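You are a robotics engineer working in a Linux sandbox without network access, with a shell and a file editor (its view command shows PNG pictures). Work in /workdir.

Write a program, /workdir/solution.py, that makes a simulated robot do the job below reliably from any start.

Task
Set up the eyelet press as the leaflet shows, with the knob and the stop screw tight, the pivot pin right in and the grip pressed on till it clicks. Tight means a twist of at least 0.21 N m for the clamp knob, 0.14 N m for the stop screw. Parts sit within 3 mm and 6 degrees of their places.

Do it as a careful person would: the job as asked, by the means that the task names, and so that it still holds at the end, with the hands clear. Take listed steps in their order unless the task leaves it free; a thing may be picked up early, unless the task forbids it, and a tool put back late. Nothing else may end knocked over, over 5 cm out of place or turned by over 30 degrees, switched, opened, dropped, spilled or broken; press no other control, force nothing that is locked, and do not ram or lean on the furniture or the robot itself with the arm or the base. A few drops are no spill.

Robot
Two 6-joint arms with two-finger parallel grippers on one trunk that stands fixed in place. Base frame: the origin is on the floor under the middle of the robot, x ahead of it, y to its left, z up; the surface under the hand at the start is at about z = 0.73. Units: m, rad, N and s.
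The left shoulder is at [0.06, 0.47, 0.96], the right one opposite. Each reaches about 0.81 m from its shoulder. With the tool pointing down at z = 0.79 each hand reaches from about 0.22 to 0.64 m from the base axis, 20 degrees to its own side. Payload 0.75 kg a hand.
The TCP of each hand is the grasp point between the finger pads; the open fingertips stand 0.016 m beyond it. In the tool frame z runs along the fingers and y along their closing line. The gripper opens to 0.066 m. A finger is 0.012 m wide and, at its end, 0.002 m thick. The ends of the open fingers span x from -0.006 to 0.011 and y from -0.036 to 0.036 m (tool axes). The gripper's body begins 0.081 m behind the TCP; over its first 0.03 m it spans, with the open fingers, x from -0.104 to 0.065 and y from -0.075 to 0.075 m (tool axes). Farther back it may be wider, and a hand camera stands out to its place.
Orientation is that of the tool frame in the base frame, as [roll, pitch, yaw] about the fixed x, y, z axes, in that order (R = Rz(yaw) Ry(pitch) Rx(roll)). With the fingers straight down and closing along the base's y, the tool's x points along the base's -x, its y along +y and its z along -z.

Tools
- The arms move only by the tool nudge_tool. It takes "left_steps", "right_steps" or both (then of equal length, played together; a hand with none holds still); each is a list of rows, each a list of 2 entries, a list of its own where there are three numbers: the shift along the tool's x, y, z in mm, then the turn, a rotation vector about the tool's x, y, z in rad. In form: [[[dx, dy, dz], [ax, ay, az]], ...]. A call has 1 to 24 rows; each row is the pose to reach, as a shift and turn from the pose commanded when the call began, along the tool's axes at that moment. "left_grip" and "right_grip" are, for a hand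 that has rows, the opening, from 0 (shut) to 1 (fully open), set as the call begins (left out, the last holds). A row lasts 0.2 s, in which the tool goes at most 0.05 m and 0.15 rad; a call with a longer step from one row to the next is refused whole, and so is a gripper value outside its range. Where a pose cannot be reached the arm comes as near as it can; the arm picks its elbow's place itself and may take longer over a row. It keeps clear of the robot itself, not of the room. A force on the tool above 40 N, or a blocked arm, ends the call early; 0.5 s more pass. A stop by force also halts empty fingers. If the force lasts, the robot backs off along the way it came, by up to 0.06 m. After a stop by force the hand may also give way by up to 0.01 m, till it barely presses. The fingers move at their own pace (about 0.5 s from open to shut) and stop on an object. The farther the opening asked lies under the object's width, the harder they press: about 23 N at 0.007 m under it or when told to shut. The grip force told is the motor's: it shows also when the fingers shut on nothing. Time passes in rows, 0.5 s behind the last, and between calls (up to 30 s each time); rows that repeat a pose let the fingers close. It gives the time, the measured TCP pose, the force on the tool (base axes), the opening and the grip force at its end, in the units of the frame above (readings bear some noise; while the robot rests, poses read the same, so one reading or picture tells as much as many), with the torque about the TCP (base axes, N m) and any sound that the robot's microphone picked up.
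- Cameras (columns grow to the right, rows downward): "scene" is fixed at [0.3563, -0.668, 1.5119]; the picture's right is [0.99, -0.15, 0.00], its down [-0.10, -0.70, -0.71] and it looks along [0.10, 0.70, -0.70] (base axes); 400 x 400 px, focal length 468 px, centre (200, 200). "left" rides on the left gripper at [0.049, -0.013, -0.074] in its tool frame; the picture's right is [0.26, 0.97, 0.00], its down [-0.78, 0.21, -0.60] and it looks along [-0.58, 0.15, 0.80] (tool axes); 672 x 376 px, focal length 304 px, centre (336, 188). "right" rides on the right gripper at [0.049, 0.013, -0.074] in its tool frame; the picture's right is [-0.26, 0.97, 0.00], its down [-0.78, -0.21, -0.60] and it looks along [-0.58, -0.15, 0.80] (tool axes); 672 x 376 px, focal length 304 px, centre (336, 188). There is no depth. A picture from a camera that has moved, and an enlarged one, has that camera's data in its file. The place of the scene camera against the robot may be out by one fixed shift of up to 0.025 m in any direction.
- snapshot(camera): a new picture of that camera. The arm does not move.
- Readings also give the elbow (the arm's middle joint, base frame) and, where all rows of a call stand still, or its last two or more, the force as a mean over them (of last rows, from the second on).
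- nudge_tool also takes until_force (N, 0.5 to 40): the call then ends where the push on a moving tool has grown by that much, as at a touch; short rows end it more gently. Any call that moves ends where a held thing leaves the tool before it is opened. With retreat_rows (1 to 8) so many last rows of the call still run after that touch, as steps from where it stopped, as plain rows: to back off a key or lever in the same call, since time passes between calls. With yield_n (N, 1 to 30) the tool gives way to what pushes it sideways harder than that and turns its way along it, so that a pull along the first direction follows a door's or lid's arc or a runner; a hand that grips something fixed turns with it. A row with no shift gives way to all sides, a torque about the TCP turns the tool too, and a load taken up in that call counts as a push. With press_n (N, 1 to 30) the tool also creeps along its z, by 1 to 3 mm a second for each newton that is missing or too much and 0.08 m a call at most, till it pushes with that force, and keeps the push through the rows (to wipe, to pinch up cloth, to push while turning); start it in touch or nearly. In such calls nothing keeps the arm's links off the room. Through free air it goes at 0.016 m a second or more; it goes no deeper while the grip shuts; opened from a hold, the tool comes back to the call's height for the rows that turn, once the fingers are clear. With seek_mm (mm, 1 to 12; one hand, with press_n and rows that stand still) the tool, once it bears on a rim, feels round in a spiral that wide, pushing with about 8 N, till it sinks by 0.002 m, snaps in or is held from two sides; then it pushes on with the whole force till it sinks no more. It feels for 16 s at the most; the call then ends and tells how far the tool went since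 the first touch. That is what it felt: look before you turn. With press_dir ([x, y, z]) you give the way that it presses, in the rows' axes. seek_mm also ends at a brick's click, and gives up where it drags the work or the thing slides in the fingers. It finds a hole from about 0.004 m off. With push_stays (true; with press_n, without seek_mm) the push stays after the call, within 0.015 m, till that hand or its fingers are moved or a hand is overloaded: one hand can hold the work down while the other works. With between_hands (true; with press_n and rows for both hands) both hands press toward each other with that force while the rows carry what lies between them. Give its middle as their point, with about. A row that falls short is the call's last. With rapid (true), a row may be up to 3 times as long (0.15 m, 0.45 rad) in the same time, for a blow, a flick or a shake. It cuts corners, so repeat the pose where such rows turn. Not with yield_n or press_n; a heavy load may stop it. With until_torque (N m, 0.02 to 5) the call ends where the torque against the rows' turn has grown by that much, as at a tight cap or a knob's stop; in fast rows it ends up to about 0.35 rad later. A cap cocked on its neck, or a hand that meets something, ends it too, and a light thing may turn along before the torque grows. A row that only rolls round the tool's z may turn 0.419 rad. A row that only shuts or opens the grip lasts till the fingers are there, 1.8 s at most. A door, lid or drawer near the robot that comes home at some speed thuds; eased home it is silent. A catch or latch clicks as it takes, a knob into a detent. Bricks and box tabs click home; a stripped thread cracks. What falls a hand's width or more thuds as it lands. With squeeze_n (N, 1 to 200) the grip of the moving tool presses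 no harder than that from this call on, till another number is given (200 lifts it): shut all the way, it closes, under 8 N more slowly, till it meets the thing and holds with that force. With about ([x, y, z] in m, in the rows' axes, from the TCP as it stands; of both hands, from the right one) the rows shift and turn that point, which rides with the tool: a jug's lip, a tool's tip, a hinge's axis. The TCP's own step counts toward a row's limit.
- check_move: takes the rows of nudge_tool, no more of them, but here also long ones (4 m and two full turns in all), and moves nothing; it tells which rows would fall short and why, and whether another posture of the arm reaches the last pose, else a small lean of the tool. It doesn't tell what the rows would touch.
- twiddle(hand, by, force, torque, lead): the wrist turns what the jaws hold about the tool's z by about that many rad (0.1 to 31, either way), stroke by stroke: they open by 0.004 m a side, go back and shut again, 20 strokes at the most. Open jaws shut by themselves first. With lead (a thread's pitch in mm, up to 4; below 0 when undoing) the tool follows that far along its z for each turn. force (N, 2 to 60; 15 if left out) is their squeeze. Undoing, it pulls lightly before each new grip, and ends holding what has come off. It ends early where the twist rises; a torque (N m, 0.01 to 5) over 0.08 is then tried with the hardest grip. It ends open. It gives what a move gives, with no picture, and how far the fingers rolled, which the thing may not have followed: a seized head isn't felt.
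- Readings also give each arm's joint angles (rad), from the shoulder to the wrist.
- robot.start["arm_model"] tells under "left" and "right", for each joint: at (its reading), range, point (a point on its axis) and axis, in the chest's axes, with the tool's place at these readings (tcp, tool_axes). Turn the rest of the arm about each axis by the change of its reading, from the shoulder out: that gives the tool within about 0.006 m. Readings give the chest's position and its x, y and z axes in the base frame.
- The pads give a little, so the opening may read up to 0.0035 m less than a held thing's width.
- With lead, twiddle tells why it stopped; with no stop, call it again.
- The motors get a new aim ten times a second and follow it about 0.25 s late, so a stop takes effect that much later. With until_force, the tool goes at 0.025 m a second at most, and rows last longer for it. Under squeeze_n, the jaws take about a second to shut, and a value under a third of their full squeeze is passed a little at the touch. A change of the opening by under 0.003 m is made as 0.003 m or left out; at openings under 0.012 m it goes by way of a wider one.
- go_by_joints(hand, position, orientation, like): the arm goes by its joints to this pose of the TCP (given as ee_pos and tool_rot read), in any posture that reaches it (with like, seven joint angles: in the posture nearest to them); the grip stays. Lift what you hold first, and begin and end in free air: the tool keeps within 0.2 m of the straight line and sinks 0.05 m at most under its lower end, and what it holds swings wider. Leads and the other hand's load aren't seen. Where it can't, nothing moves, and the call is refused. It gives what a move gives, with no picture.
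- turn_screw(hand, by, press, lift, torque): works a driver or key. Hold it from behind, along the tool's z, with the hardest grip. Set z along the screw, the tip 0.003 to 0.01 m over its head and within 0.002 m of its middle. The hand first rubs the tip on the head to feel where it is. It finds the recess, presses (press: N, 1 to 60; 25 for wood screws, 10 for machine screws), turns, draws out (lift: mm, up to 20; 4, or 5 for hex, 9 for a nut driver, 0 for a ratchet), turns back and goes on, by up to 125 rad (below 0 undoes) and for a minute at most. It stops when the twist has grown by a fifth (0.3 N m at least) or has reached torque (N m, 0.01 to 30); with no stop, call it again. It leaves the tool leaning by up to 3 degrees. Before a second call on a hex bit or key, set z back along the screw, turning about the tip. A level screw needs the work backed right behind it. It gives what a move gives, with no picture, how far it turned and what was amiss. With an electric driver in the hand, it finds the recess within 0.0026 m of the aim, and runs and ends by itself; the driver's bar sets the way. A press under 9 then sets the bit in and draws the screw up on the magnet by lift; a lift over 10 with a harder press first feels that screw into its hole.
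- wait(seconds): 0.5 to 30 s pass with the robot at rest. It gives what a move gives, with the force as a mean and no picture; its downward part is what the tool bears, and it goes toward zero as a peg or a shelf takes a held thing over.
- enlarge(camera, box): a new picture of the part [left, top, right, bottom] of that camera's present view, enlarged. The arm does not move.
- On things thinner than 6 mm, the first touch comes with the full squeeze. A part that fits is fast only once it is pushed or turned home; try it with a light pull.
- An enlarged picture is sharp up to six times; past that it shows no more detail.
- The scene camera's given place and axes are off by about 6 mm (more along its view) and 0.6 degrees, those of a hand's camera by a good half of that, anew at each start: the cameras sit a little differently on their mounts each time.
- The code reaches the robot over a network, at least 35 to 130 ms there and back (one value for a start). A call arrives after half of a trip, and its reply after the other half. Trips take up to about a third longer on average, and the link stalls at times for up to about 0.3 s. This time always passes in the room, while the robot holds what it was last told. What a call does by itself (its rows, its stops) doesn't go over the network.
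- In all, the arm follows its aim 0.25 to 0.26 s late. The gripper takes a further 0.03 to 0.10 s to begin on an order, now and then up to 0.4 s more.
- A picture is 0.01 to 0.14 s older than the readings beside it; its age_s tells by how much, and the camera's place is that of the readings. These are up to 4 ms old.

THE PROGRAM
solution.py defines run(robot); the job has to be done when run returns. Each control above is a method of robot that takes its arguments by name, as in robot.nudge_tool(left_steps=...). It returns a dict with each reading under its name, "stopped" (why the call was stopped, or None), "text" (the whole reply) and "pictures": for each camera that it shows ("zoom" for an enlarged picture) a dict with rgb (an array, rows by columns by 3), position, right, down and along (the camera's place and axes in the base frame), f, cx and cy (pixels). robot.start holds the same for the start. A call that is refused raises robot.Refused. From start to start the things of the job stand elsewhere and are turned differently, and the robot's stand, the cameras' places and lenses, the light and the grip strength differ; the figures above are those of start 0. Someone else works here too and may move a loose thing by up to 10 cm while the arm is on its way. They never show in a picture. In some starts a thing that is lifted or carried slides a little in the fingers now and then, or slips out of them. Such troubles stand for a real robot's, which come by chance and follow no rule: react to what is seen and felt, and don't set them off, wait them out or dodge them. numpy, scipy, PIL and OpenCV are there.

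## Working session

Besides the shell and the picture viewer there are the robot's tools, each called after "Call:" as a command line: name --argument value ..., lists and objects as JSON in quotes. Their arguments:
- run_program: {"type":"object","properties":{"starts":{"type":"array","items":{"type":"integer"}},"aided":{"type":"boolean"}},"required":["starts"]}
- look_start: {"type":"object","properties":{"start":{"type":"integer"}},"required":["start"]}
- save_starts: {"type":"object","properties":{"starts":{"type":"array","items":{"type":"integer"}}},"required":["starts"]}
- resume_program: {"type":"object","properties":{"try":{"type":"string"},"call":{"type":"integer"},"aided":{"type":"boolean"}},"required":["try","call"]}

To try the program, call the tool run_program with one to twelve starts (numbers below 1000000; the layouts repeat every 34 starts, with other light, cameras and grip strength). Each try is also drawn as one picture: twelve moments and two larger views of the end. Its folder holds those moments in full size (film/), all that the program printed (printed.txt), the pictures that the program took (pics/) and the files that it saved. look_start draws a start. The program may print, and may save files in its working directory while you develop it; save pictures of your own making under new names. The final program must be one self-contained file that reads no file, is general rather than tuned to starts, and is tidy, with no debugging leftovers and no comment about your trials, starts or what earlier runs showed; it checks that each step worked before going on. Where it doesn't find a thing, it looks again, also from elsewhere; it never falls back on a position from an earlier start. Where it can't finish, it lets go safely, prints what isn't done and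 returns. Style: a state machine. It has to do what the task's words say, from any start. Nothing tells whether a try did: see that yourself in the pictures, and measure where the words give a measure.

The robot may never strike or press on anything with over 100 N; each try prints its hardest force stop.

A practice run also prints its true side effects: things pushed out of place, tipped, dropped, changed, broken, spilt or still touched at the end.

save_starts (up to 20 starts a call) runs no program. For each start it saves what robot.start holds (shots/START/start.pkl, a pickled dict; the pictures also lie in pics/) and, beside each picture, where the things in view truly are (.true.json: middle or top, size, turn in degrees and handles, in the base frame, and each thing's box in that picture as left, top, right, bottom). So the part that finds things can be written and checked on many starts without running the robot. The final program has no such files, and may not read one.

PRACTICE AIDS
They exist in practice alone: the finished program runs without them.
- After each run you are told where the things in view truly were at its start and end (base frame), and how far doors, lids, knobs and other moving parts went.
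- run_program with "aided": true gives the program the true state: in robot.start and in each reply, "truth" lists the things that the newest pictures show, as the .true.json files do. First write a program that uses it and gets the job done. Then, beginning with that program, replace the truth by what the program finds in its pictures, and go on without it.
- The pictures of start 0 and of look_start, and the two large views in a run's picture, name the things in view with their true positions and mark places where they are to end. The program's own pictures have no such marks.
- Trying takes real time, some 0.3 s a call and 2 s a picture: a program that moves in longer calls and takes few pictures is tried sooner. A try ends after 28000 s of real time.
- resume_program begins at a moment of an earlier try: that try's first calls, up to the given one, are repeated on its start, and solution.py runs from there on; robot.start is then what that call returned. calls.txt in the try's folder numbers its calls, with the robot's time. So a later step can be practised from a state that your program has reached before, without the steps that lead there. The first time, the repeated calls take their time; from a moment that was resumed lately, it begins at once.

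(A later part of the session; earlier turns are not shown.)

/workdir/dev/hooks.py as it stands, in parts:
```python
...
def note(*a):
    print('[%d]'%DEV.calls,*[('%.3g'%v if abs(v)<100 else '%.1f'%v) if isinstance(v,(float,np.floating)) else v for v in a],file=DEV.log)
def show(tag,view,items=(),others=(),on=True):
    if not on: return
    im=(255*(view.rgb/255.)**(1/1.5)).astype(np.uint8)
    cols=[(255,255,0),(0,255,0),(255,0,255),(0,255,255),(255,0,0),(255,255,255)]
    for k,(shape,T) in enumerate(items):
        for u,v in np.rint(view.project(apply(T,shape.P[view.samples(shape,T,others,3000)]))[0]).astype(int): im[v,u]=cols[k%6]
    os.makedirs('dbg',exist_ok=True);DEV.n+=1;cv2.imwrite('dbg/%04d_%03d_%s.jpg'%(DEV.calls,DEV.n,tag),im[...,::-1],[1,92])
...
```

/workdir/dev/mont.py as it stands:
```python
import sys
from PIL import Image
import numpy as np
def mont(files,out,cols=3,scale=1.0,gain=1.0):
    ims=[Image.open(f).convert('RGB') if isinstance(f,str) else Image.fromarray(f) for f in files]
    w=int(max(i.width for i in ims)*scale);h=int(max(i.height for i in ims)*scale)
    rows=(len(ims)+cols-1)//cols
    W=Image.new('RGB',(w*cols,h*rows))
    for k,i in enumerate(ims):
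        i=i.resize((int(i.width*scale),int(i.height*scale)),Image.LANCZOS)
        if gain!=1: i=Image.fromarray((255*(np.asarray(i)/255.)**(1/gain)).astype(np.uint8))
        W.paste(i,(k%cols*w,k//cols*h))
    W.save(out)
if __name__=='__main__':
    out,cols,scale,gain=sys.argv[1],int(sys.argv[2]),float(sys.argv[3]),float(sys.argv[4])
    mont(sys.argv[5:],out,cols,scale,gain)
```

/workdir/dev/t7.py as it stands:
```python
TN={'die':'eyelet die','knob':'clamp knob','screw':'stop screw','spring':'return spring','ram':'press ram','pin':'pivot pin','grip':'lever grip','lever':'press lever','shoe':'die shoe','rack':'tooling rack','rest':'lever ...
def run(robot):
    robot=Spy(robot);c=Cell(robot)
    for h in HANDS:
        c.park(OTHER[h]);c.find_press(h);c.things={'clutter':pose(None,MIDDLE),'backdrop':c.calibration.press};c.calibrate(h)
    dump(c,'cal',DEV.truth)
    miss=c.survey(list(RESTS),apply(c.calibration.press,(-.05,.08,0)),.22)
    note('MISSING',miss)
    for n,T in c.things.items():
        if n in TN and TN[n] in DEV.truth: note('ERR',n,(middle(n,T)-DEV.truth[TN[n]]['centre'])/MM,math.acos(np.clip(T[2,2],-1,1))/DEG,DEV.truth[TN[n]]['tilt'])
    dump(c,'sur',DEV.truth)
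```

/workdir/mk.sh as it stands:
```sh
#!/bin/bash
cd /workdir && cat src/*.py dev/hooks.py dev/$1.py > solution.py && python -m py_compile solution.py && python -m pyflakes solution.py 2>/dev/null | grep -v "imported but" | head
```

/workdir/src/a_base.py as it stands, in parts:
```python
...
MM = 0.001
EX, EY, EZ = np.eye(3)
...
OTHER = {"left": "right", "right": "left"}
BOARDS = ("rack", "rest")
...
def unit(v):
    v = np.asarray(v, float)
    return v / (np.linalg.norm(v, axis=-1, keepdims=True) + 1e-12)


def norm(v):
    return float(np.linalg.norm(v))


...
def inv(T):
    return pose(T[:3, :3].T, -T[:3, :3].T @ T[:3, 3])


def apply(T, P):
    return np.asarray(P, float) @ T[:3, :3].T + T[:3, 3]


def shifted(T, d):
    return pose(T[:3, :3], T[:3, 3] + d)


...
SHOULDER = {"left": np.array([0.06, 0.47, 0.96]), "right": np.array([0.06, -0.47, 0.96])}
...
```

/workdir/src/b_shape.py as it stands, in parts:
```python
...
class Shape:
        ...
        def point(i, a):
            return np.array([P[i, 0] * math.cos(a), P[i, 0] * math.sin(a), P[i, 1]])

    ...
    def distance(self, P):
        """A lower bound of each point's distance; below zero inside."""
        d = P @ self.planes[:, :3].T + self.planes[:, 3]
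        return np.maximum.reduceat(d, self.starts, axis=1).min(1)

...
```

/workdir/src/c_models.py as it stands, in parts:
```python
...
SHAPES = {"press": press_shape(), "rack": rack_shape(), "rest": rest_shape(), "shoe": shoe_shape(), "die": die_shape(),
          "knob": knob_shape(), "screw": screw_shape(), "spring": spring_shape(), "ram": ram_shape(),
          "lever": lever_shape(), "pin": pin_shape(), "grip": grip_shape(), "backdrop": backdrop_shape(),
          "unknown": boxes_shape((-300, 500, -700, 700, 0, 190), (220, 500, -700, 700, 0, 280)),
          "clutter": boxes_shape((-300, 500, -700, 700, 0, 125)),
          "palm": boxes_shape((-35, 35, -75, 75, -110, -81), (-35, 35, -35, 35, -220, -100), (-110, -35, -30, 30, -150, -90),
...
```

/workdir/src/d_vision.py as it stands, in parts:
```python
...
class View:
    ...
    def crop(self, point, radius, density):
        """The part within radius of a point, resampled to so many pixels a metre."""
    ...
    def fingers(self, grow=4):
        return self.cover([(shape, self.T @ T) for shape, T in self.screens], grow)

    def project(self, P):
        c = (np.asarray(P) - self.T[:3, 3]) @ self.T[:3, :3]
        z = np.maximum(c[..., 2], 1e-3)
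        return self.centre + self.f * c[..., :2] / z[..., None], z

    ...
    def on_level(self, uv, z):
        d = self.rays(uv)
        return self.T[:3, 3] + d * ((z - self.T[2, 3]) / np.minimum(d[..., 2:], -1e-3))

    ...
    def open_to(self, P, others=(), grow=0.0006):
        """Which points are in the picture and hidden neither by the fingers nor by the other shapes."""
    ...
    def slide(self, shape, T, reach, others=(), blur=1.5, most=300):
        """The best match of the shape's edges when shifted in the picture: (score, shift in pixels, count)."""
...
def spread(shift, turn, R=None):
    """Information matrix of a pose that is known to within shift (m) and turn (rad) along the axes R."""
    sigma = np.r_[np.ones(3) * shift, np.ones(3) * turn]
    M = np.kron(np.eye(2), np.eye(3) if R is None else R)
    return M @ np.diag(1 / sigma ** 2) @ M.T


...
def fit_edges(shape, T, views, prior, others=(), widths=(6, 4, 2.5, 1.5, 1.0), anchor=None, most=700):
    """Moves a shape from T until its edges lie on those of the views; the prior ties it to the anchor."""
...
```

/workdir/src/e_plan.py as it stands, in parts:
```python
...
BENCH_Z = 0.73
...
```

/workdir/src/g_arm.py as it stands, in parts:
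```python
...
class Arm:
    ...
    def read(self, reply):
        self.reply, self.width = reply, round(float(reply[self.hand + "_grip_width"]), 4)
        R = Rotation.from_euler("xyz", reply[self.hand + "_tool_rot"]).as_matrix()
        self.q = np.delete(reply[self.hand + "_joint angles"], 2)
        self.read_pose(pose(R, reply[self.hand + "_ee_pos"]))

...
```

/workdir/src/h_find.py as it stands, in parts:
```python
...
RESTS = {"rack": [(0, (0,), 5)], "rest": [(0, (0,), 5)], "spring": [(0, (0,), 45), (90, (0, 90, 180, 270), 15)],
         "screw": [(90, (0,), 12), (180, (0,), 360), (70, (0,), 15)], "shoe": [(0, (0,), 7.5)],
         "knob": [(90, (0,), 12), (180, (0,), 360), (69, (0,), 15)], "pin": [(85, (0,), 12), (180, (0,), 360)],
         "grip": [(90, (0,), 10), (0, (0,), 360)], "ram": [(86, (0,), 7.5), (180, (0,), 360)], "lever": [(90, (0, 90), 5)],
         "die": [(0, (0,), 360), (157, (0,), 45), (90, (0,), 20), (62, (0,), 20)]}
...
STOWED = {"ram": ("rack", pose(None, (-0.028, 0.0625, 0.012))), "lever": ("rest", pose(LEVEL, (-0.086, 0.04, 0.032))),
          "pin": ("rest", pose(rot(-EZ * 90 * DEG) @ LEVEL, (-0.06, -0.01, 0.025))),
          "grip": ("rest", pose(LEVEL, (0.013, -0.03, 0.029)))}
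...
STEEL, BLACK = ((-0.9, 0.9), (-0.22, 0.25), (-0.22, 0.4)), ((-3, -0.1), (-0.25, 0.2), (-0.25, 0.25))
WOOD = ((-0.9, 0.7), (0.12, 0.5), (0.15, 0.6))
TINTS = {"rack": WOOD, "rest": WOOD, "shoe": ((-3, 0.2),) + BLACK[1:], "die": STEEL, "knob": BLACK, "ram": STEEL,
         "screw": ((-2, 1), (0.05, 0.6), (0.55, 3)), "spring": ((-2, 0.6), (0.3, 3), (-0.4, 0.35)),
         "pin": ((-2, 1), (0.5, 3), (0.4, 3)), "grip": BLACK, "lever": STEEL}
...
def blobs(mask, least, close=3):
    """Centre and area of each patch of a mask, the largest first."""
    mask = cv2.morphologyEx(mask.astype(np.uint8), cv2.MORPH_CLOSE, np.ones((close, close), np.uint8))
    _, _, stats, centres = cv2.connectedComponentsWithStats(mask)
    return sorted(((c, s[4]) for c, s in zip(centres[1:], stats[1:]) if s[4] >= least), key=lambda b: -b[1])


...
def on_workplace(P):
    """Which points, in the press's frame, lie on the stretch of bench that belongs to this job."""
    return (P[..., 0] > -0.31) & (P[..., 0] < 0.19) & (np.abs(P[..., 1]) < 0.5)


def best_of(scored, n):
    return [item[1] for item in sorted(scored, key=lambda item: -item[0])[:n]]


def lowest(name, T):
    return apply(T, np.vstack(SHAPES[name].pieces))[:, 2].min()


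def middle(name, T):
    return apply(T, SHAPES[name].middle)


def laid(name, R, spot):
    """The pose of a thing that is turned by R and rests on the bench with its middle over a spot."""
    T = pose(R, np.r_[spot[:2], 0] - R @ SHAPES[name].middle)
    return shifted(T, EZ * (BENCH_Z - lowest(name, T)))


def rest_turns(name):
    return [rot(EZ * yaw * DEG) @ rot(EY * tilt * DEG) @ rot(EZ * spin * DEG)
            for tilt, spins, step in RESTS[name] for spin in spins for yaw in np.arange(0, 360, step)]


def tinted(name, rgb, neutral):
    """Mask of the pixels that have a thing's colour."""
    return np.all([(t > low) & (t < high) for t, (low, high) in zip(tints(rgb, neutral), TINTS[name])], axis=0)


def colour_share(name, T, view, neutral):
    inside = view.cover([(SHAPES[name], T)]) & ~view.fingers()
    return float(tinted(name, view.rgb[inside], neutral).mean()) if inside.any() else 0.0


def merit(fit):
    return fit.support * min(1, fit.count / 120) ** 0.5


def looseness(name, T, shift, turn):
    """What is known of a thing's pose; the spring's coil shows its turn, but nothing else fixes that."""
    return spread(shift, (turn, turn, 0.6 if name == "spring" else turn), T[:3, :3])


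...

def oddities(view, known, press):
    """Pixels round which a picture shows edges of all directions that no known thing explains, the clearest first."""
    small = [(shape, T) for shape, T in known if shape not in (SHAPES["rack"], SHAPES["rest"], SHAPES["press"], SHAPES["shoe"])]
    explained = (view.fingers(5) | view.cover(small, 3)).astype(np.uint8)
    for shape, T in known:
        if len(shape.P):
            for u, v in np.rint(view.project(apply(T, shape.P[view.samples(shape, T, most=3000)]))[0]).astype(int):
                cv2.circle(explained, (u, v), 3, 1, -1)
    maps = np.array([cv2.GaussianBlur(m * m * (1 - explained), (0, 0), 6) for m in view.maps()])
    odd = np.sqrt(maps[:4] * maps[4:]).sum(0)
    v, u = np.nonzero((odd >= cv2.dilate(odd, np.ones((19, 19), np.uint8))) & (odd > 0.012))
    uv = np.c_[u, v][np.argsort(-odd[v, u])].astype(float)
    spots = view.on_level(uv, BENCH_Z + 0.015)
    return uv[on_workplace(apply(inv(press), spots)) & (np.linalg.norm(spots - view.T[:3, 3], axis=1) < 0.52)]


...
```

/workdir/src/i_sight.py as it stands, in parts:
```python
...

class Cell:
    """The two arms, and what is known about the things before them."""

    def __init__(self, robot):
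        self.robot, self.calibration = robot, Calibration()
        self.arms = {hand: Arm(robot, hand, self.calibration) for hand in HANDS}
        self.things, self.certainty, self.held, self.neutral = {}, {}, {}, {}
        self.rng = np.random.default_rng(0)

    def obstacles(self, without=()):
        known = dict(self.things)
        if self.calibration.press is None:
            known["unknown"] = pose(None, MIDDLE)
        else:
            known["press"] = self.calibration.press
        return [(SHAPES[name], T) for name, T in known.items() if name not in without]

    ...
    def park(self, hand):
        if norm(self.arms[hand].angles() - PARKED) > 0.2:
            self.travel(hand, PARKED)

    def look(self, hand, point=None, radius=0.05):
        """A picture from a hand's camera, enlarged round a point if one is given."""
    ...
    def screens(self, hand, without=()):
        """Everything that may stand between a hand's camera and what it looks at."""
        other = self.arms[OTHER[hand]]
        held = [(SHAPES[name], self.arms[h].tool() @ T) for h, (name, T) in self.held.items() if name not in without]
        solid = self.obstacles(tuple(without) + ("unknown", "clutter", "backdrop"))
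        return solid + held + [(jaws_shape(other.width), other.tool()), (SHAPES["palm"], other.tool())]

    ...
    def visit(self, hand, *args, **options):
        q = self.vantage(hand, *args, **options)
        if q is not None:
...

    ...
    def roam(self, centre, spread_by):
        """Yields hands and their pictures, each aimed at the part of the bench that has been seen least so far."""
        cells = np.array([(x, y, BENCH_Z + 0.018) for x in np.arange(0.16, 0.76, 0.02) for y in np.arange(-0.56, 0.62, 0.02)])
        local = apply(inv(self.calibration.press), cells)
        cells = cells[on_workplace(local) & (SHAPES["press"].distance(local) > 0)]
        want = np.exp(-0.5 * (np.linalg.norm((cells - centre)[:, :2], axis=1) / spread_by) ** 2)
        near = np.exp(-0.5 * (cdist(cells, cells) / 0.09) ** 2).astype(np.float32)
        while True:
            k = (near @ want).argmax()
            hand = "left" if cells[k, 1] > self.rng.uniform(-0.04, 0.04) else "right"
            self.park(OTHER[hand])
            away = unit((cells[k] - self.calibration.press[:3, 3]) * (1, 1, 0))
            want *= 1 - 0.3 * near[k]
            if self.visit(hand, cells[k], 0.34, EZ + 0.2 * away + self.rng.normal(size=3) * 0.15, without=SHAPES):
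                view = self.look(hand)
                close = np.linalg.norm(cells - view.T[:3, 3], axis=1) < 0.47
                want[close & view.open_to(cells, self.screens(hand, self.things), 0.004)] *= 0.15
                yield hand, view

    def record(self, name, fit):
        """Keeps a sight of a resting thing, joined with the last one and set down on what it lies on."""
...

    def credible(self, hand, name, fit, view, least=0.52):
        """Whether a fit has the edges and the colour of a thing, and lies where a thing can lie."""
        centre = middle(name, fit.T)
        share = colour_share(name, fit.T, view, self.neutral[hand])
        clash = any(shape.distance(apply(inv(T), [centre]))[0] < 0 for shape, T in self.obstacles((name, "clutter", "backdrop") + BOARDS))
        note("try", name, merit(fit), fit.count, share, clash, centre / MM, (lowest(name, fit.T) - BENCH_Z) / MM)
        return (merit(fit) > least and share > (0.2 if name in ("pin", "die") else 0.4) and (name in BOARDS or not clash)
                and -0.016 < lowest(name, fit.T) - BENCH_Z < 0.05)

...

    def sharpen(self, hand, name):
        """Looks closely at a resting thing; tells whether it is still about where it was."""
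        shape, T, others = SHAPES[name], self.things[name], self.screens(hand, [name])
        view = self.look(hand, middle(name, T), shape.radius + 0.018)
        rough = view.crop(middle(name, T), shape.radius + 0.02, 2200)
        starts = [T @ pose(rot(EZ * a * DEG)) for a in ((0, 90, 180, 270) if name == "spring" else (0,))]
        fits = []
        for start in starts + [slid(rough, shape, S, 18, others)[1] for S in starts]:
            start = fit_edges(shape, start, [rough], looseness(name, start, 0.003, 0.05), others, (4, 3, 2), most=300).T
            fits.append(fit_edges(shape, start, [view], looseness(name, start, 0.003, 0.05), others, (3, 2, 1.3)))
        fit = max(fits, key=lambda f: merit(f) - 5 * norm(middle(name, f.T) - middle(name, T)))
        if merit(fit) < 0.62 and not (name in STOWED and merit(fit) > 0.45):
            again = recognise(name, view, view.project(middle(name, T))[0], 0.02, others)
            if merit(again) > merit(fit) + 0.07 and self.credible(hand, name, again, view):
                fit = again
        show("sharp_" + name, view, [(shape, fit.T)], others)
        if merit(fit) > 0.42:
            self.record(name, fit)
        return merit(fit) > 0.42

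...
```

View /workdir/pics/m.png

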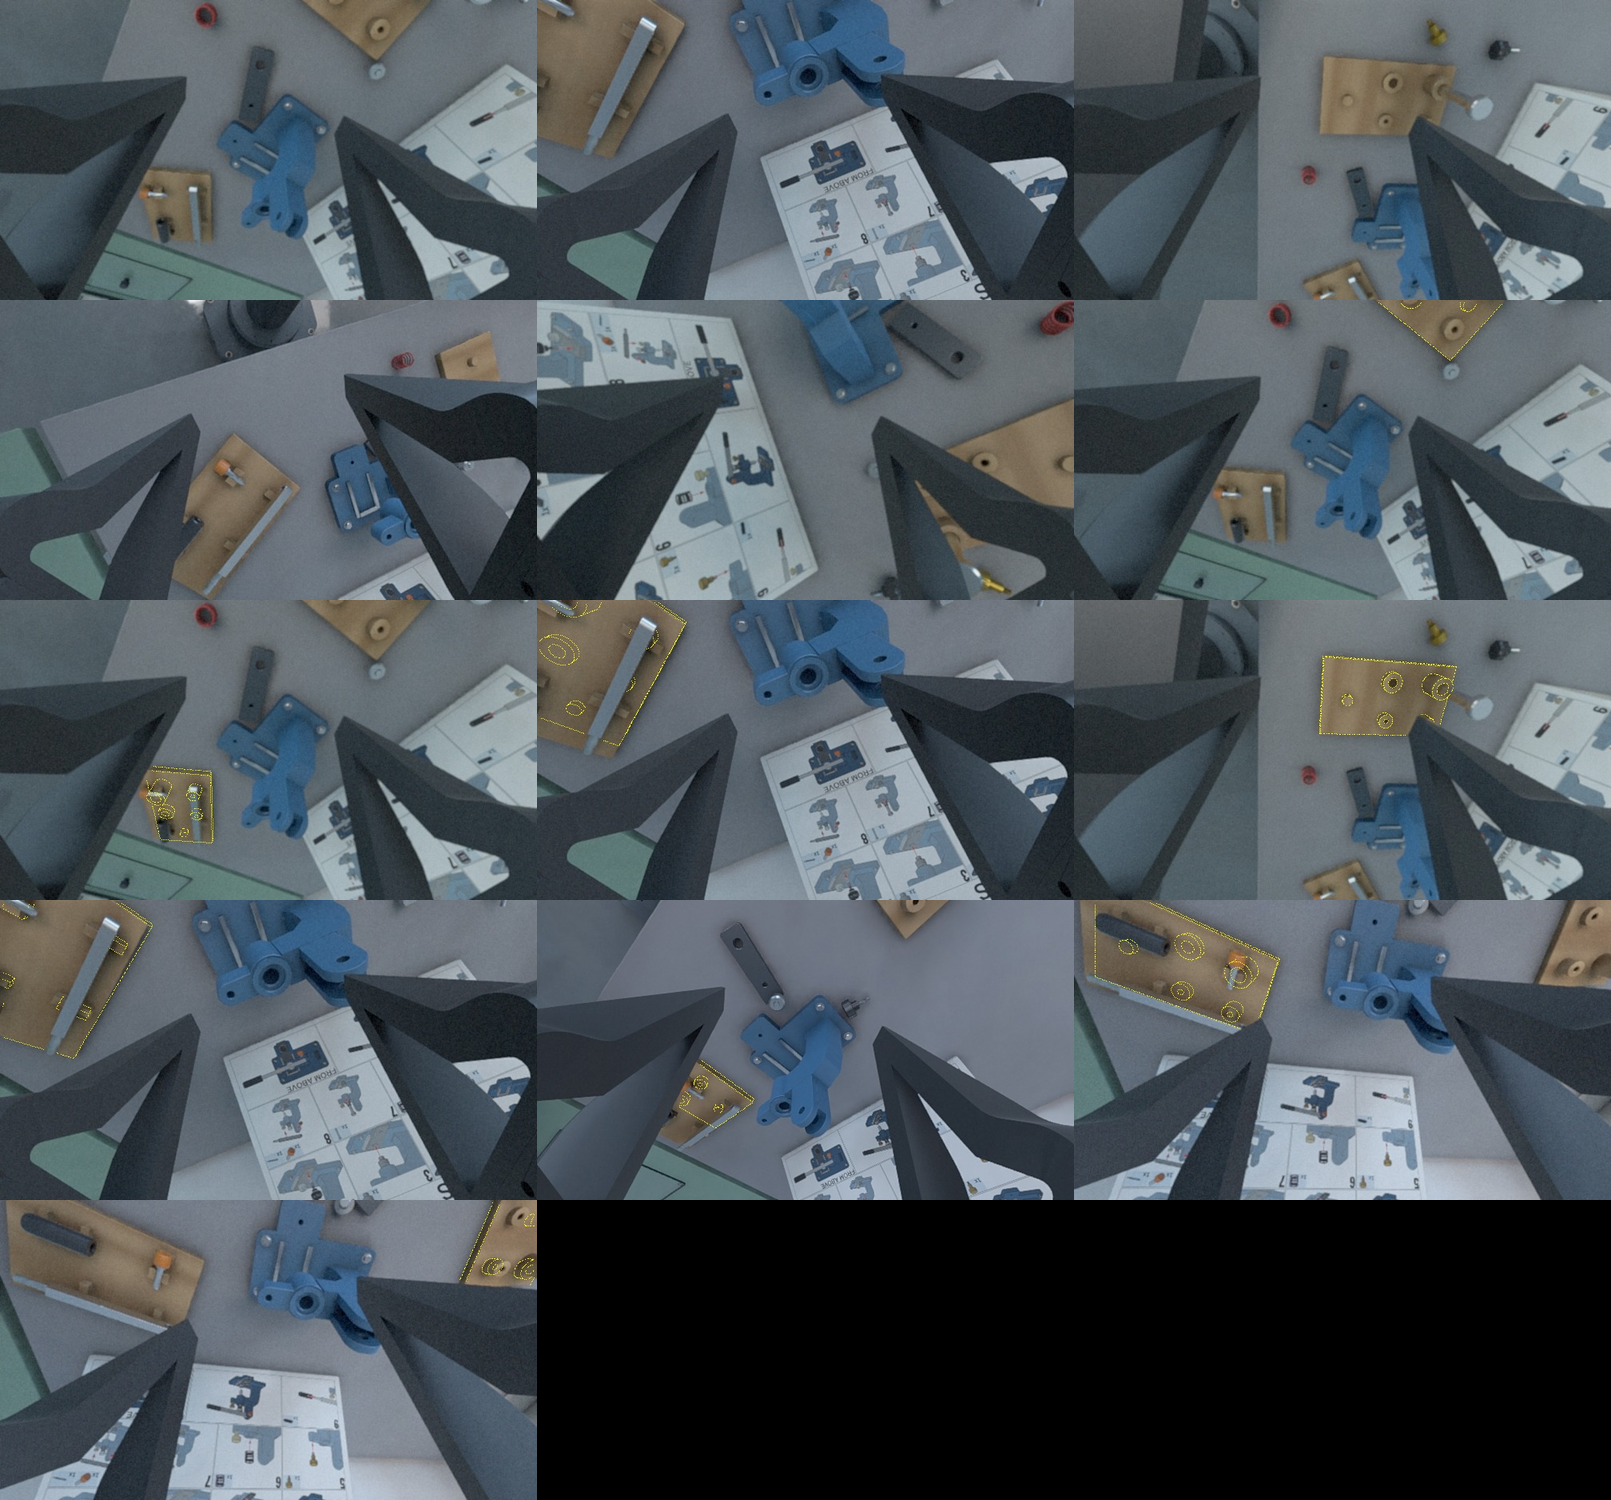

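```bash
cd /workdir && python - <<'E'
p='src/h_find.py';s=open(p).read()
a=s.index("def looseness(");b=s.index("def oddities(")
s=s[:a]+'''def looseness(name, T, shift, tilt):
    """What is known of a resting thing's pose; its heading is freer than its tilt, and the spring's coil may lie any way."""
    cover = np.linalg.inv(spread((shift, shift, 0.002 if name in BOARDS else shift), (tilt, tilt, max(tilt, 0.08))))
    spin = np.r_[0, 0, 0, T[:3, 2]] * (0.6 if name == "spring" else 0)
    return np.linalg.inv(cover + np.outer(spin, spin))


def recognise(name, view, uv, reach, others):
    """The best fit of a thing that rests, any way up, within reach (m) of where a pixel points."""
    shape, spot = SHAPES[name], view.on_level(uv, BENCH_Z + 0.015)
    rough = view.crop(spot, shape.radius + reach + 0.01, np.clip(42 / shape.radius, 600, 2200))
    pixels = int(reach * rough.f / rough.project(spot)[1])
    guesses, fits = [], []
    for R in rest_turns(name):
        T = shifted(laid(name, R, spot), EZ * (0 if name in BOARDS else 0.004))
        score, shift, _ = rough.slide(shape, T, pixels, others, 1.6, 100)
        centre = middle(name, T)
        guesses.append((score, shifted(T, rough.on_level(rough.project(centre)[0] + shift, centre[2]) - centre)))
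    tilt = 0.008 if name in BOARDS else 0.002 / shape.radius
    for G in best_of(guesses, 6):
        T = fit_edges(shape, G, [rough], looseness(name, G, 0.012, tilt), others, (4, 3, 2, 1.2), most=200).T
        fits.append(fit_edges(shape, T, [view], looseness(name, G, 0.012, tilt), others, (3, 2, 1.3), G, 400))
    return max(fits, key=lambda fit: merit(fit) * fit.count ** 0.1)


'''+s[b:]
s=s.replace('''def colour_share(name, T, view, neutral):
    inside = view.cover([(SHAPES[name], T)]) & ~view.fingers()
    return float(tinted(name, view.rgb[inside], neutral).mean()) if inside.any() else 0.0
''','''def colour_share(name, T, view, neutral):
    """The share of a thing's place in a picture that has its colour."""
    inside = view.cover([(SHAPES[name], T)]) & ~view.fingers()
    return float(tinted(name, view.rgb[inside], neutral).mean()) if inside.any() else 0.0
''')
open(p,'w').write(s)

p='src/i_sight.py';s=open(p).read()
a=s.index("    def credible(");b=s.index("    def sharpen(")
s=s[:a]+'''    def credible(self, hand, name, fit, view, least=0.5):
        """Whether a fit has the edges and the colour of a thing, and lies where a thing can lie."""
        centre = middle(name, fit.T)
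        share = colour_share(name, fit.T, view, self.neutral[hand])
        clash = any(shape.distance(apply(inv(T), [centre]))[0] < 0 for shape, T in self.obstacles((name, "clutter", "backdrop") + BOARDS))
        note("try", name, merit(fit), fit.count, share, clash, centre / MM, (lowest(name, fit.T) - BENCH_Z) / MM)
        return (merit(fit) > least and share > (0.2 if name == "pin" else 0.4) and (name in BOARDS or not clash)
                and -0.016 < lowest(name, fit.T) - BENCH_Z < 0.045)

    def leads(self, hand, view, name):
        """Pixels of a picture where something that is not yet known might be that thing."""
        press, found = self.calibration.press, []
        if TINTS[name] is not STEEL:
            known = self.screens(hand, () if name in BOARDS else BOARDS + ("press",) * (TINTS[name] is not BLACK))
            mask = tinted(name, cv2.blur(view.rgb, (3, 3)), self.neutral[hand]) & ~view.fingers() & ~view.cover(known, 2)
            area = (SHAPES[name].radius * view.f / (view.T[2, 3] - BENCH_Z)) ** 2
            found = [uv for uv, size in blobs(mask, 0.12 * area, 5) if size < 6 * area]
        if TINTS[name] is STEEL or name == "shoe":
            found += list(oddities(view, self.screens(hand), press)[:5])
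        spots = [view.on_level(uv, BENCH_Z + 0.015) for uv in found]
        return [spot for spot in spots if on_workplace(apply(inv(press), spot)) and norm(spot - view.T[:3, 3]) < 0.55][:7]

    def scan(self, hand, view, names):
        """Searches a picture for things, enlarging the small ones; gives (name, fit) pairs, the likeliest first."""
        others, enlarged, found = self.screens(hand), [], []
        for name in names:
            radius = SHAPES[name].radius
            for spot in self.leads(hand, view, name):
                if sum(norm(spot - place) < 0.015 for tried, place in self.dead_ends if tried == name) > 1:
                    continue
                close = view if radius > 0.03 else next((v for place, v in enlarged if norm(place - spot) < 0.01), None)
                if close is None:
                    close = self.look(hand, spot, 0.045)
                    enlarged.append((spot, close))
                fit = recognise(name, close, close.project(spot)[0], min(radius, 0.09), others)
                show(name + "_try", close, [(SHAPES[name], fit.T)], others)
                if self.credible(hand, name, fit, close, 0.42):
                    found.append((merit(fit), (name, fit)))
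                    if merit(fit) > 0.62:
                        break
                self.dead_ends.append((name, spot))
        return best_of(found, 12)

    def confirm(self, name, fit):
        """Goes to where a thing seemed to be and recognises it afresh."""
        shape, spot = SHAPES[name], middle(name, fit.T)
        hand = nearer_hand(spot)
        self.park(OTHER[hand])
        for _ in range(2):
            side = EZ + 0.35 * unit((SHOULDER[hand] - spot) * (1, 1, 0))
            if not self.visit(hand, spot, 0.2 + 1.4 * shape.radius, side, without=BOARDS + ("shoe",)):
                return False
            view, others = self.look(hand, spot, shape.radius * 1.3 + 0.02), self.screens(hand)
            rivals = [n for n in (BOARDS if name in BOARDS else [name]) if n not in self.things]
            name, fit = max(((n, recognise(n, view, view.project(spot)[0], 0.012 + shape.radius * 0.6, others)) for n in rivals),
                            key=lambda pair: merit(pair[1]))
            show(name + "_conf", view, [(SHAPES[name], fit.T)], others)
            if not self.credible(hand, name, fit, view, 0.45):
                return False
            spot = middle(name, fit.T)
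            if merit(fit) > 0.54 and view.open_to(apply(fit.T, SHAPES[name].P[::20])).mean() > 0.75:
                self.record(name, fit)
                for part, (board, T) in STOWED.items():
                    if board == name:
                        self.things.setdefault(part, self.things[name] @ T)
                return True
        return False

    def survey(self, names, centre, spread_by, views=14):
        """Looks about the bench, first round a centre, until the things are found; gives those that were not."""
        self.dead_ends = []
        pictures = itertools.islice(self.roam(centre, spread_by), views)
        while missing := [name for name in names if name not in self.things]:
            hand, view = next(pictures, (None, None))
            if view is None:
                break
            show("survey", view)
            for name, fit in self.scan(hand, view, missing):
                if name not in self.things:
                    self.confirm(name, fit)
        return missing

'''+s[b:]
s=s.replace('''class Cell:''','''def nearer_hand(point):
    return "left" if point[1] > 0 else "right"


class Cell:''')
s=s.replace('''        self.rng = np.random.default_rng(0)
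''','''        self.rng, self.dead_ends = np.random.default_rng(0), []
''')
s=s.replace('''hand = "left" if cells[k, 1] > self.rng.uniform(-0.04, 0.04) else "right"''','''hand = nearer_hand(cells[k] + self.rng.uniform(-0.04, 0.04))''')
s=s.replace("cdist(cells, cells) / 0.09","cdist(cells, cells) / 0.07")
open(p,'w').write(s)
p='src/h_find.py';s=open(p).read()
s=s.replace('"shoe": ((-3, 0.2),) + BLACK[1:]','"shoe": ((-3, -0.02),) + BLACK[1:]')
open(p,'w').write(s)
p='dev/t7.py';s=open(p).read()
s=s.replace("    miss=c.survey(list(RESTS),apply(c.calibration.press,(-.05,.08,0)),.22)","""    P=c.calibration.press
    miss=c.survey(['rest'],apply(P,(-.05,-.25,0)),.15)+c.survey(['rack'],apply(P,(-.05,.28,0)),.15)+c.survey(['shoe','spring','screw','knob','die'],apply(P,(-.05,.2,0)),.2)""")
open(p,'w').write(s)
E
./mk.sh t7
```

```text
(no output)
```

Call:
run_program --starts '[0,4,6,9,16,17]' --aided true

```text
start 0: the program ran to its end; ended at 204 s after 100 calls; force stops 0; side effects: none; picture: runs/013_start0/film.png
truly, at the start (base frame, m): die shoe middle [0.449, 0.027, 0.735], turned 37.0 degrees; eyelet die middle [0.529, 0.167, 0.742], turned 111.0 degrees; return spring middle [0.346, 0.043, 0.743], turned 83.0 degrees; press ram middle [0.462, 0.241, 0.797], turned -72.0 degrees; press lever middle [0.574, -0.23, 0.762], turned -171.0 degrees; pivot pin middle [0.483, -0.241, 0.755], turned -46.0 degrees; clamp knob middle [0.541, 0.322, 0.744], turned 20.0 degrees; stop screw middle [0.427, 0.302, 0.741], turned 154.0 degrees; lever grip middle [0.558, -0.314, 0.759], turned -46.0 degrees; tooling rack middle [0.411, 0.196, 0.752], turned -72.0 degrees; lever rest middle [0.549, -0.261, 0.742], turned -46.0 degrees
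truly, at the end (base frame, m): die shoe middle [0.449, 0.027, 0.735], turned 37.0 degrees; eyelet die middle [0.529, 0.167, 0.742], turned 111.0 degrees; return spring middle [0.346, 0.043, 0.743], turned 83.0 degrees; press ram middle [0.462, 0.241, 0.797], turned -72.0 degrees; press lever middle [0.574, -0.23, 0.762], turned -171.0 degrees; pivot pin middle [0.483, -0.241, 0.755], turned -46.0 degrees; clamp knob middle [0.541, 0.322, 0.744], turned 20.0 degrees; stop screw middle [0.427, 0.302, 0.741], turned 154.0 degrees; lever grip middle [0.558, -0.314, 0.759], turned -46.0 degrees; tooling rack middle [0.411, 0.196, 0.752], turned -72.0 degrees; eyelet press leaflet middle [0.777, 0.124, 0.863], turned -77.0 degrees; rewind button middle [0.369, 0.477, 0.747], turned -76.0 degrees; small parts board middle [0.392, 0.508, 0.741], turned -76.0 degrees; spring drum middle [0.412, 0.542, 0.746], turned -76.0 degrees

start 4: the program ran to its end; ended at 163 s after 79 calls; force stops 0; side effects: none; picture: runs/013_start4/film.png
truly, at the start (base frame, m): die shoe middle [0.389, 0.113, 0.735], turned 68.0 degrees; eyelet die middle [0.439, 0.098, 0.752], turned -125.0 degrees; return spring middle [0.323, 0.257, 0.74], turned 151.0 degrees; press ram middle [0.493, 0.346, 0.797], turned -95.0 degrees; press lever middle [0.483, -0.192, 0.762], turned 136.0 degrees; pivot pin middle [0.42, -0.126, 0.755], turned -99.0 degrees; clamp knob middle [0.532, 0.163, 0.744], turned 72.0 degrees; stop screw middle [0.369, 0.244, 0.738], turned -5.0 degrees; lever grip middle [0.406, -0.23, 0.759], turned -100.0 degrees; lever rest middle [0.443, -0.19, 0.742], turned -99.0 degrees; tooling rack middle [0.428, 0.323, 0.752], turned -95.0 degrees
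truly, at the end (base frame, m): die shoe middle [0.389, 0.113, 0.735], turned 68.0 degrees; eyelet die middle [0.439, 0.098, 0.752], turned -125.0 degrees; return spring middle [0.323, 0.257, 0.74], turned 151.0 degrees; press ram middle [0.493, 0.346, 0.797], turned -95.0 degrees; press lever middle [0.483, -0.192, 0.762], turned 136.0 degrees; pivot pin middle [0.42, -0.126, 0.755], turned -99.0 degrees; clamp knob middle [0.532, 0.163, 0.744], turned 72.0 degrees; stop screw middle [0.369, 0.244, 0.738], turned -5.0 degrees; lever grip middle [0.406, -0.23, 0.759], turned -100.0 degrees; tooling rack middle [0.428, 0.323, 0.752], turned -95.0 degrees; board cover middle [0.39, -0.543, 0.743], turned -8.0 degrees

start 6: the program ran to its end; ended at 194 s after 82 calls; force stops 0; side effects: none; picture: runs/013_start6/film.png
truly, at the start (base frame, m): die shoe middle [0.403, -0.024, 0.735], turned 147.0 degrees; eyelet die middle [0.435, -0.024, 0.742], turned -4.0 degrees; return spring middle [0.39, 0.187, 0.755], turned -123.0 degrees; press ram middle [0.479, 0.265, 0.797], turned -82.0 degrees; press lever middle [0.578, -0.32, 0.762], turned 125.0 degrees; pivot pin middle [0.528, -0.242, 0.755], turned -110.0 degrees; clamp knob middle [0.631, 0.183, 0.744], turned -84.0 degrees; stop screw middle [0.579, 0.05, 0.741], turned 91.0 degrees; lever grip middle [0.495, -0.342, 0.759], turned -111.0 degrees; tooling rack middle [0.422, 0.229, 0.752], turned -82.0 degrees; lever rest middle [0.539, -0.31, 0.742], turned -110.0 degrees
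truly, at the end (base frame, m): die shoe middle [0.403, -0.024, 0.735], turned 147.0 degrees; eyelet die middle [0.435, -0.024, 0.742], turned -4.0 degrees; return spring middle [0.39, 0.187, 0.755], turned -123.0 degrees; press ram middle [0.479, 0.265, 0.797], turned -82.0 degrees; press lever middle [0.578, -0.32, 0.762], turned 125.0 degrees; pivot pin middle [0.528, -0.242, 0.755], turned -110.0 degrees; clamp knob middle [0.631, 0.183, 0.744], turned -84.0 degrees; stop screw middle [0.579, 0.05, 0.741], turned 91.0 degrees; lever grip middle [0.495, -0.342, 0.759], turned -111.0 degrees; lever rest middle [0.539, -0.31, 0.742], turned -110.0 degrees; tooling rack middle [0.422, 0.229, 0.752], turned -82.0 degrees; eyelet press leaflet middle [0.787, -0.171, 0.863], turned -94.0 degrees; small parts board middle [0.533, 0.493, 0.741], turned -94.0 degrees

start 9: the program ran to its end; ended at 317 s after 164 calls; force stops 0; side effects: none; picture: runs/013_start9/film.png
truly, at the start (base frame, m): die shoe middle [0.238, 0.01, 0.735], turned 156.0 degrees; eyelet die middle [0.466, 0.291, 0.742], turned -6.0 degrees; return spring middle [0.336, -0.07, 0.757], turned -78.0 degrees; press ram middle [0.345, 0.283, 0.797], turned -76.0 degrees; press lever middle [0.431, -0.247, 0.762], turned 149.0 degrees; pivot pin middle [0.353, -0.197, 0.755], turned -86.0 degrees; clamp knob middle [0.356, 0.179, 0.744], turned -144.0 degrees; stop screw middle [0.333, 0.086, 0.741], turned -108.0 degrees; lever grip middle [0.364, -0.301, 0.759], turned -86.0 degrees; lever rest middle [0.391, -0.254, 0.742], turned -86.0 degrees; tooling rack middle [0.291, 0.241, 0.752], turned -76.0 degrees
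truly, at the end (base frame, m): die shoe middle [0.238, 0.01, 0.735], turned 156.0 degrees; eyelet die middle [0.466, 0.291, 0.742], turned -6.0 degrees; return spring middle [0.336, -0.07, 0.757], turned -78.0 degrees; press ram middle [0.345, 0.283, 0.797], turned -76.0 degrees; press lever middle [0.431, -0.247, 0.762], turned 149.0 degrees; clamp knob middle [0.356, 0.179, 0.744], turned -144.0 degrees; stop screw middle [0.333, 0.086, 0.741], turned -108.0 degrees; lever grip middle [0.364, -0.301, 0.759], turned -86.0 degrees; tooling rack middle [0.291, 0.241, 0.752], turned -76.0 degrees; rewind button middle [0.32, 0.481, 0.747], turned -89.0 degrees; brake ring middle [0.378, 0.483, 0.751], turned -89.0 degrees; small parts board middle [0.349, 0.507, 0.741], turned -89.0 degrees; board cover middle [0.357, -0.643, 0.743], turned 1.0 degrees; button spring middle [0.319, 0.534, 0.745], turned -89.0 degrees; spring drum middle [0.377, 0.536, 0.746], turned -89.0 degrees; eyelet press leaflet middle [0.669, 0.016, 0.863], turned -90.0 degrees

start 16: the program ran to its end; ended at 160 s after 78 calls; force stops 0; side effects: none; picture: runs/013_start16/film.png
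truly, at the start (base frame, m): die shoe middle [0.262, 0.138, 0.735], turned -110.0 degrees; eyelet die middle [0.489, 0.12, 0.742], turned 151.0 degrees; return spring middle [0.279, 0.376, 0.74], turned 98.0 degrees; press ram middle [0.449, 0.462, 0.797], turned -81.0 degrees; press lever middle [0.509, -0.101, 0.762], turned 160.0 degrees; pivot pin middle [0.424, -0.067, 0.755], turned -75.0 degrees; clamp knob middle [0.484, 0.314, 0.744], turned 178.0 degrees; stop screw middle [0.366, 0.413, 0.753], turned -170.0 degrees; lever grip middle [0.454, -0.167, 0.759], turned -75.0 degrees; lever rest middle [0.472, -0.116, 0.742], turned -75.0 degrees
truly, at the end (base frame, m): die shoe middle [0.262, 0.138, 0.735], turned -110.0 degrees; eyelet die middle [0.489, 0.12, 0.742], turned 151.0 degrees; return spring middle [0.279, 0.376, 0.74], turned 98.0 degrees; press ram middle [0.449, 0.462, 0.797], turned -81.0 degrees; press lever middle [0.509, -0.101, 0.762], turned 160.0 degrees; pivot pin middle [0.424, -0.067, 0.755], turned -75.0 degrees; clamp knob middle [0.484, 0.314, 0.744], turned 178.0 degrees; stop screw middle [0.366, 0.413, 0.753], turned -170.0 degrees; tooling rack middle [0.392, 0.424, 0.752], turned -81.0 degrees; board cover middle [0.422, -0.475, 0.743], turned 6.0 degrees; eyelet press leaflet middle [0.705, 0.18, 0.863], turned -88.0 degrees

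start 17: the program ran to its end; ended at 182 s after 82 calls; force stops 0; side effects: none; picture: runs/013_start17/film.png
truly, at the start (base frame, m): die shoe middle [0.242, 0.116, 0.735], turned 52.0 degrees; eyelet die middle [0.419, 0.479, 0.742], turned -79.0 degrees; return spring middle [0.24, 0.051, 0.743], turned -115.0 degrees; press ram middle [0.329, 0.451, 0.797], turned -72.0 degrees; press lever middle [0.452, -0.078, 0.762], turned 134.0 degrees; pivot pin middle [0.39, -0.009, 0.755], turned -101.0 degrees; clamp knob middle [0.426, 0.317, 0.744], turned 51.0 degrees; stop screw middle [0.291, 0.256, 0.741], turned 36.0 degrees; lever grip middle [0.374, -0.113, 0.759], turned -101.0 degrees; lever rest middle [0.411, -0.075, 0.742], turned -101.0 degrees; tooling rack middle [0.279, 0.405, 0.752], turned -72.0 degrees; eyelet press leaflet middle [0.663, 0.163, 0.863], turned -87.0 degrees
truly, at the end (base frame, m): die shoe middle [0.242, 0.116, 0.735], turned 52.0 degrees; return spring middle [0.24, 0.051, 0.743], turned -115.0 degrees; press ram middle [0.329, 0.451, 0.797], turned -72.0 degrees; press lever middle [0.452, -0.078, 0.762], turned 134.0 degrees; pivot pin middle [0.39, -0.009, 0.755], turned -101.0 degrees; clamp knob middle [0.426, 0.317, 0.744], turned 51.0 degrees; stop screw middle [0.291, 0.256, 0.741], turned 36.0 degrees; lever grip middle [0.374, -0.113, 0.759], turned -101.0 degrees; lever rest middle [0.411, -0.075, 0.742], turned -101.0 degrees; tooling rack middle [0.279, 0.405, 0.752], turned -72.0 degrees; board cover middle [0.453, -0.463, 0.743], turned 12.0 degrees; eyelet press leaflet middle [0.663, 0.163, 0.863], turned -87.0 degrees
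```

```bash
cd /workdir && cat > sur.sh <<'E'
for d in runs/$1_start*; do echo == $d; grep -E "ERR|MISSING|DUMP sur|Trace|Error" $d/log.txt | cut -d' ' -f3- | sed 's/\.[0-9]*//g; s/  */ /g' | tr '\n' ';'; echo; [ -n "$2" ] && grep -E "try|record" $d/log.txt | awk '$2=="try" && $4>0.4 && $6>0.2{printf "%s %s %.2f/%s/%.1f; ",$1,$3,$4,$5,$6} $2=="record"{printf "<<REC "}'; echo; done
E
bash sur.sh 013 1
```

```text
== runs/013_start0
[];rest [-4 0 0] 1e-06 0;lever [-2 -0 -0] 90 90;pin [-3 0 -0] 90 90;grip [-3 0 -0] 90 89;rack [-3 0 -0] 0 0;ram [-3 0 -0] 0 0;screw [-4 0 -0] 90 90;knob [-5 1 -0] 90 90;shoe [-4 -1 -0] 0 0;spring [-3 -2 2] 16 0;die [-5 -0 -0] 2e-06 0;sur real 168 robot 147;
[44] rest 0.59/400/0.8; [46] rest 0.60/386/0.8; <<REC [51] rack 0.78/358/1.0; [53] rack 0.75/364/1.0; <<REC [55] shoe 0.54/184/0.2; [56] spring 0.58/400/0.8; [58] screw 0.77/327/0.9; [60] knob 0.58/346/0.9; [64] die 0.51/376/0.4; [66] die 0.41/330/0.5; [69] screw 0.73/329/0.9; <<REC [71] spring 0.53/399/0.8; [73] spring 0.51/400/0.8; [75] knob 0.61/356/0.9; <<REC [79] shoe 0.75/133/0.9; [80] spring 0.66/399/0.8; [87] shoe 0.73/373/1.0; <<REC [89] spring 0.58/399/0.7; <<REC [95] die 0.76/339/1.0; [100] die 0.68/330/1.0; <<REC 
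== runs/013_start16
[];rest [ 0 -2 0] 1e-06 0;lever [ 1 -4 -0] 90 90;pin [ 1 -1 -0] 90 90;grip [ 0 -2 -0] 90 89;rack [ 3 -1 -0] 1e-06 0;ram [ 3 -1 -0] 1e-06 0;spring [ 2 -0 0] 90 90;shoe [ 0 -0 -0] 0 0;knob [ 1 -2 -0] 90 90;die [ 0 -3 -0] 8e-07 0;screw [ 3 -2 -0] 90 90;sur real 136 robot 120;
[45] rest 0.54/395/0.8; [47] rest 0.58/400/0.8; <<REC [51] rack 0.84/276/0.9; [53] rack 0.83/352/1.0; <<REC [55] shoe 0.44/177/0.4; [55] shoe 0.72/136/0.9; [56] spring 0.76/400/0.7; [57] knob 0.61/354/0.9; [60] die 0.53/323/0.2; [60] die 0.46/315/0.4; [65] spring 0.78/399/0.7; <<REC [67] shoe 0.79/399/1.0; <<REC [69] knob 0.59/352/0.9; <<REC [73] screw 0.63/80/0.9; [74] die 0.68/335/0.9; [76] die 0.73/328/1.0; <<REC [78] screw 0.76/325/1.0; <<REC 
== runs/013_start17
[];rest [2 2 0 ] 1e-06 0;lever [ 1 0 -0] 90 90;pin [ 1 2 -0] 90 90;grip [ 1 2 -0] 90 89;rack [ 0 1 -0] 0 0;ram [ 1 1 -0] 0 0;die [ 0 1 -0] 0 0;screw [1 2 0] 93 90;knob [1 2 0] 93 90;spring [1 1 0] 0 0;shoe [ 0 7 19] 2 0;sur real 154 robot 135;
[45] rest 0.60/313/0.8; [47] rest 0.67/399/0.8; <<REC [51] rack 0.86/342/1.0; [53] rack 0.78/364/1.0; <<REC [56] screw 0.75/335/0.9; [59] knob 0.71/361/1.0; [60] die 0.79/341/1.0; [62] die 0.73/330/1.0; <<REC [64] screw 0.72/316/0.9; <<REC [66] knob 0.64/364/0.9; <<REC [68] shoe 0.64/211/1.0; [69] spring 0.60/400/0.7; [71] shoe 0.50/393/1.0; [73] shoe 0.47/395/1.0; [75] spring 0.62/400/0.8; <<REC [78] shoe 0.74/101/0.3; [80] shoe 0.46/242/0.2; [80] shoe 0.51/133/0.7; [80] shoe 0.58/97/0.8; [82] shoe 0.56/391/1.0; <<REC 
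== runs/013_start4
[];rest [-5 -4 0] 0 0;lever [-5 -7 -0] 90 90;pin [-5 -4 -0] 90 90;grip [-5 -4 -0] 90 89;rack [-0 -3 -0] 0 0;ram [-0 -4 -0] 0 0;shoe [-3 -4 0] 3 0;screw [-2 -3 -0] 70 70;die [-2 -5 0 ] 0 0;knob [-1 -6 -0 ] 90 90;spring [-1 -3 0] 90 90;sur real 136 robot 120;
[45] rest 0.66/386/0.8; [47] rest 0.62/399/0.8; <<REC [51] rack 0.78/348/0.9; [53] rack 0.82/353/1.0; <<REC [55] shoe 0.59/167/1.0; [55] shoe 0.56/213/0.5; [55] shoe 0.72/141/0.9; [60] screw 0.72/306/0.9; [62] knob 0.60/355/0.8; [65] die 0.51/226/0.5; [66] die 0.72/343/1.0; [68] shoe 0.68/394/1.0; <<REC [70] screw 0.77/295/0.8; <<REC [72] die 0.82/327/0.9; <<REC [74] knob 0.67/353/0.8; <<REC [77] spring 0.71/400/0.7; [79] spring 0.74/399/0.7; <<REC 
== runs/013_start6
[];rest [ 3 -0 0] 8e-07 0;lever [ 3 -2 0] 90 90;pin [ 4 -0 0] 90 90;grip [ 3 -0 0] 90 89;rack [ 3 -1 -0] 0 0;ram [ 4 -1 -0] 0 0;die [ 4 -0 0] 156 156;screw [ 5 -0 -0] 90 90;knob [ 5 -1 -0] 90 90;spring [ 4 -0 0] 1e-06 0;shoe [ 5 -0 -0] 1e-06 0;sur real 149 robot 135;
[46] rest 0.54/373/0.8; [48] rest 0.58/400/0.8; <<REC [52] rack 0.77/316/0.9; [54] rack 0.82/358/1.0; <<REC [57] spring 0.69/399/0.7; [58] screw 0.72/333/0.9; [60] knob 0.70/366/0.9; [61] die 0.74/315/0.9; [66] die 0.76/315/1.0; <<REC [71] screw 0.73/326/0.8; <<REC [73] knob 0.69/353/0.9; <<REC [75] spring 0.59/400/0.9; <<REC [77] shoe 0.86/163/1.0; [82] shoe 0.78/369/1.0; <<REC 
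== runs/013_start9
[];rest [-2 -3 0] 0 0;lever [-2 -5 -0] 90 90;pin [-1 -2 -0] 90 90;grip [-2 -3 -0] 90 89;rack [ 2 -1 -0] 8e-07 0;ram [ 2 -2 -0] 8e-07 0;screw [ 0 -2 -0] 90 90;die [ 2 -3 -0] 8e-07 0;spring [-0 0 2] 16 0;shoe [-0 -0 13] 2 0;knob [ 2 -2 -0] 90 90;sur real 260 robot 232;
[44] rest 0.62/342/0.8; [46] rest 0.58/375/0.8; <<REC [50] rack 0.77/350/0.9; [52] rack 0.78/363/1.0; <<REC [54] shoe 0.47/162/0.6; [54] shoe 0.50/157/0.6; [54] shoe 0.47/128/0.3; [54] shoe 0.47/54/1.0; [55] spring 0.65/400/0.8; [56] screw 0.77/292/0.7; [61] die 0.47/326/0.4; [62] die 0.71/333/1.0; [64] screw 0.80/287/0.8; <<REC [66] die 0.67/327/1.0; <<REC [70] spring 0.67/386/0.6; <<REC [75] shoe 0.44/302/0.9; [77] shoe 0.53/395/0.9; [79] shoe 0.54/399/0.9; [81] shoe 0.47/369/0.8; [83] shoe 0.40/307/0.8; [88] shoe 0.79/201/1.0; [94] shoe 0.56/399/0.9; <<REC [162] knob 0.65/318/0.9; [164] knob 0.64/354/1.0; <<REC 
```

```bash
cd /workdir && rm -f pics/m*.png; python dev/mont.py pics/m.png 3 0.75 1 runs/013_start0/dbg/0089*spring_conf* runs/013_start9/dbg/*spring_conf* runs/013_start9/dbg/0094*shoe_conf* runs/013_start17/dbg/0082*shoe_conf* $(ls runs/013_start9/dbg/*survey* | head -5)
```

```text
(no output)
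```

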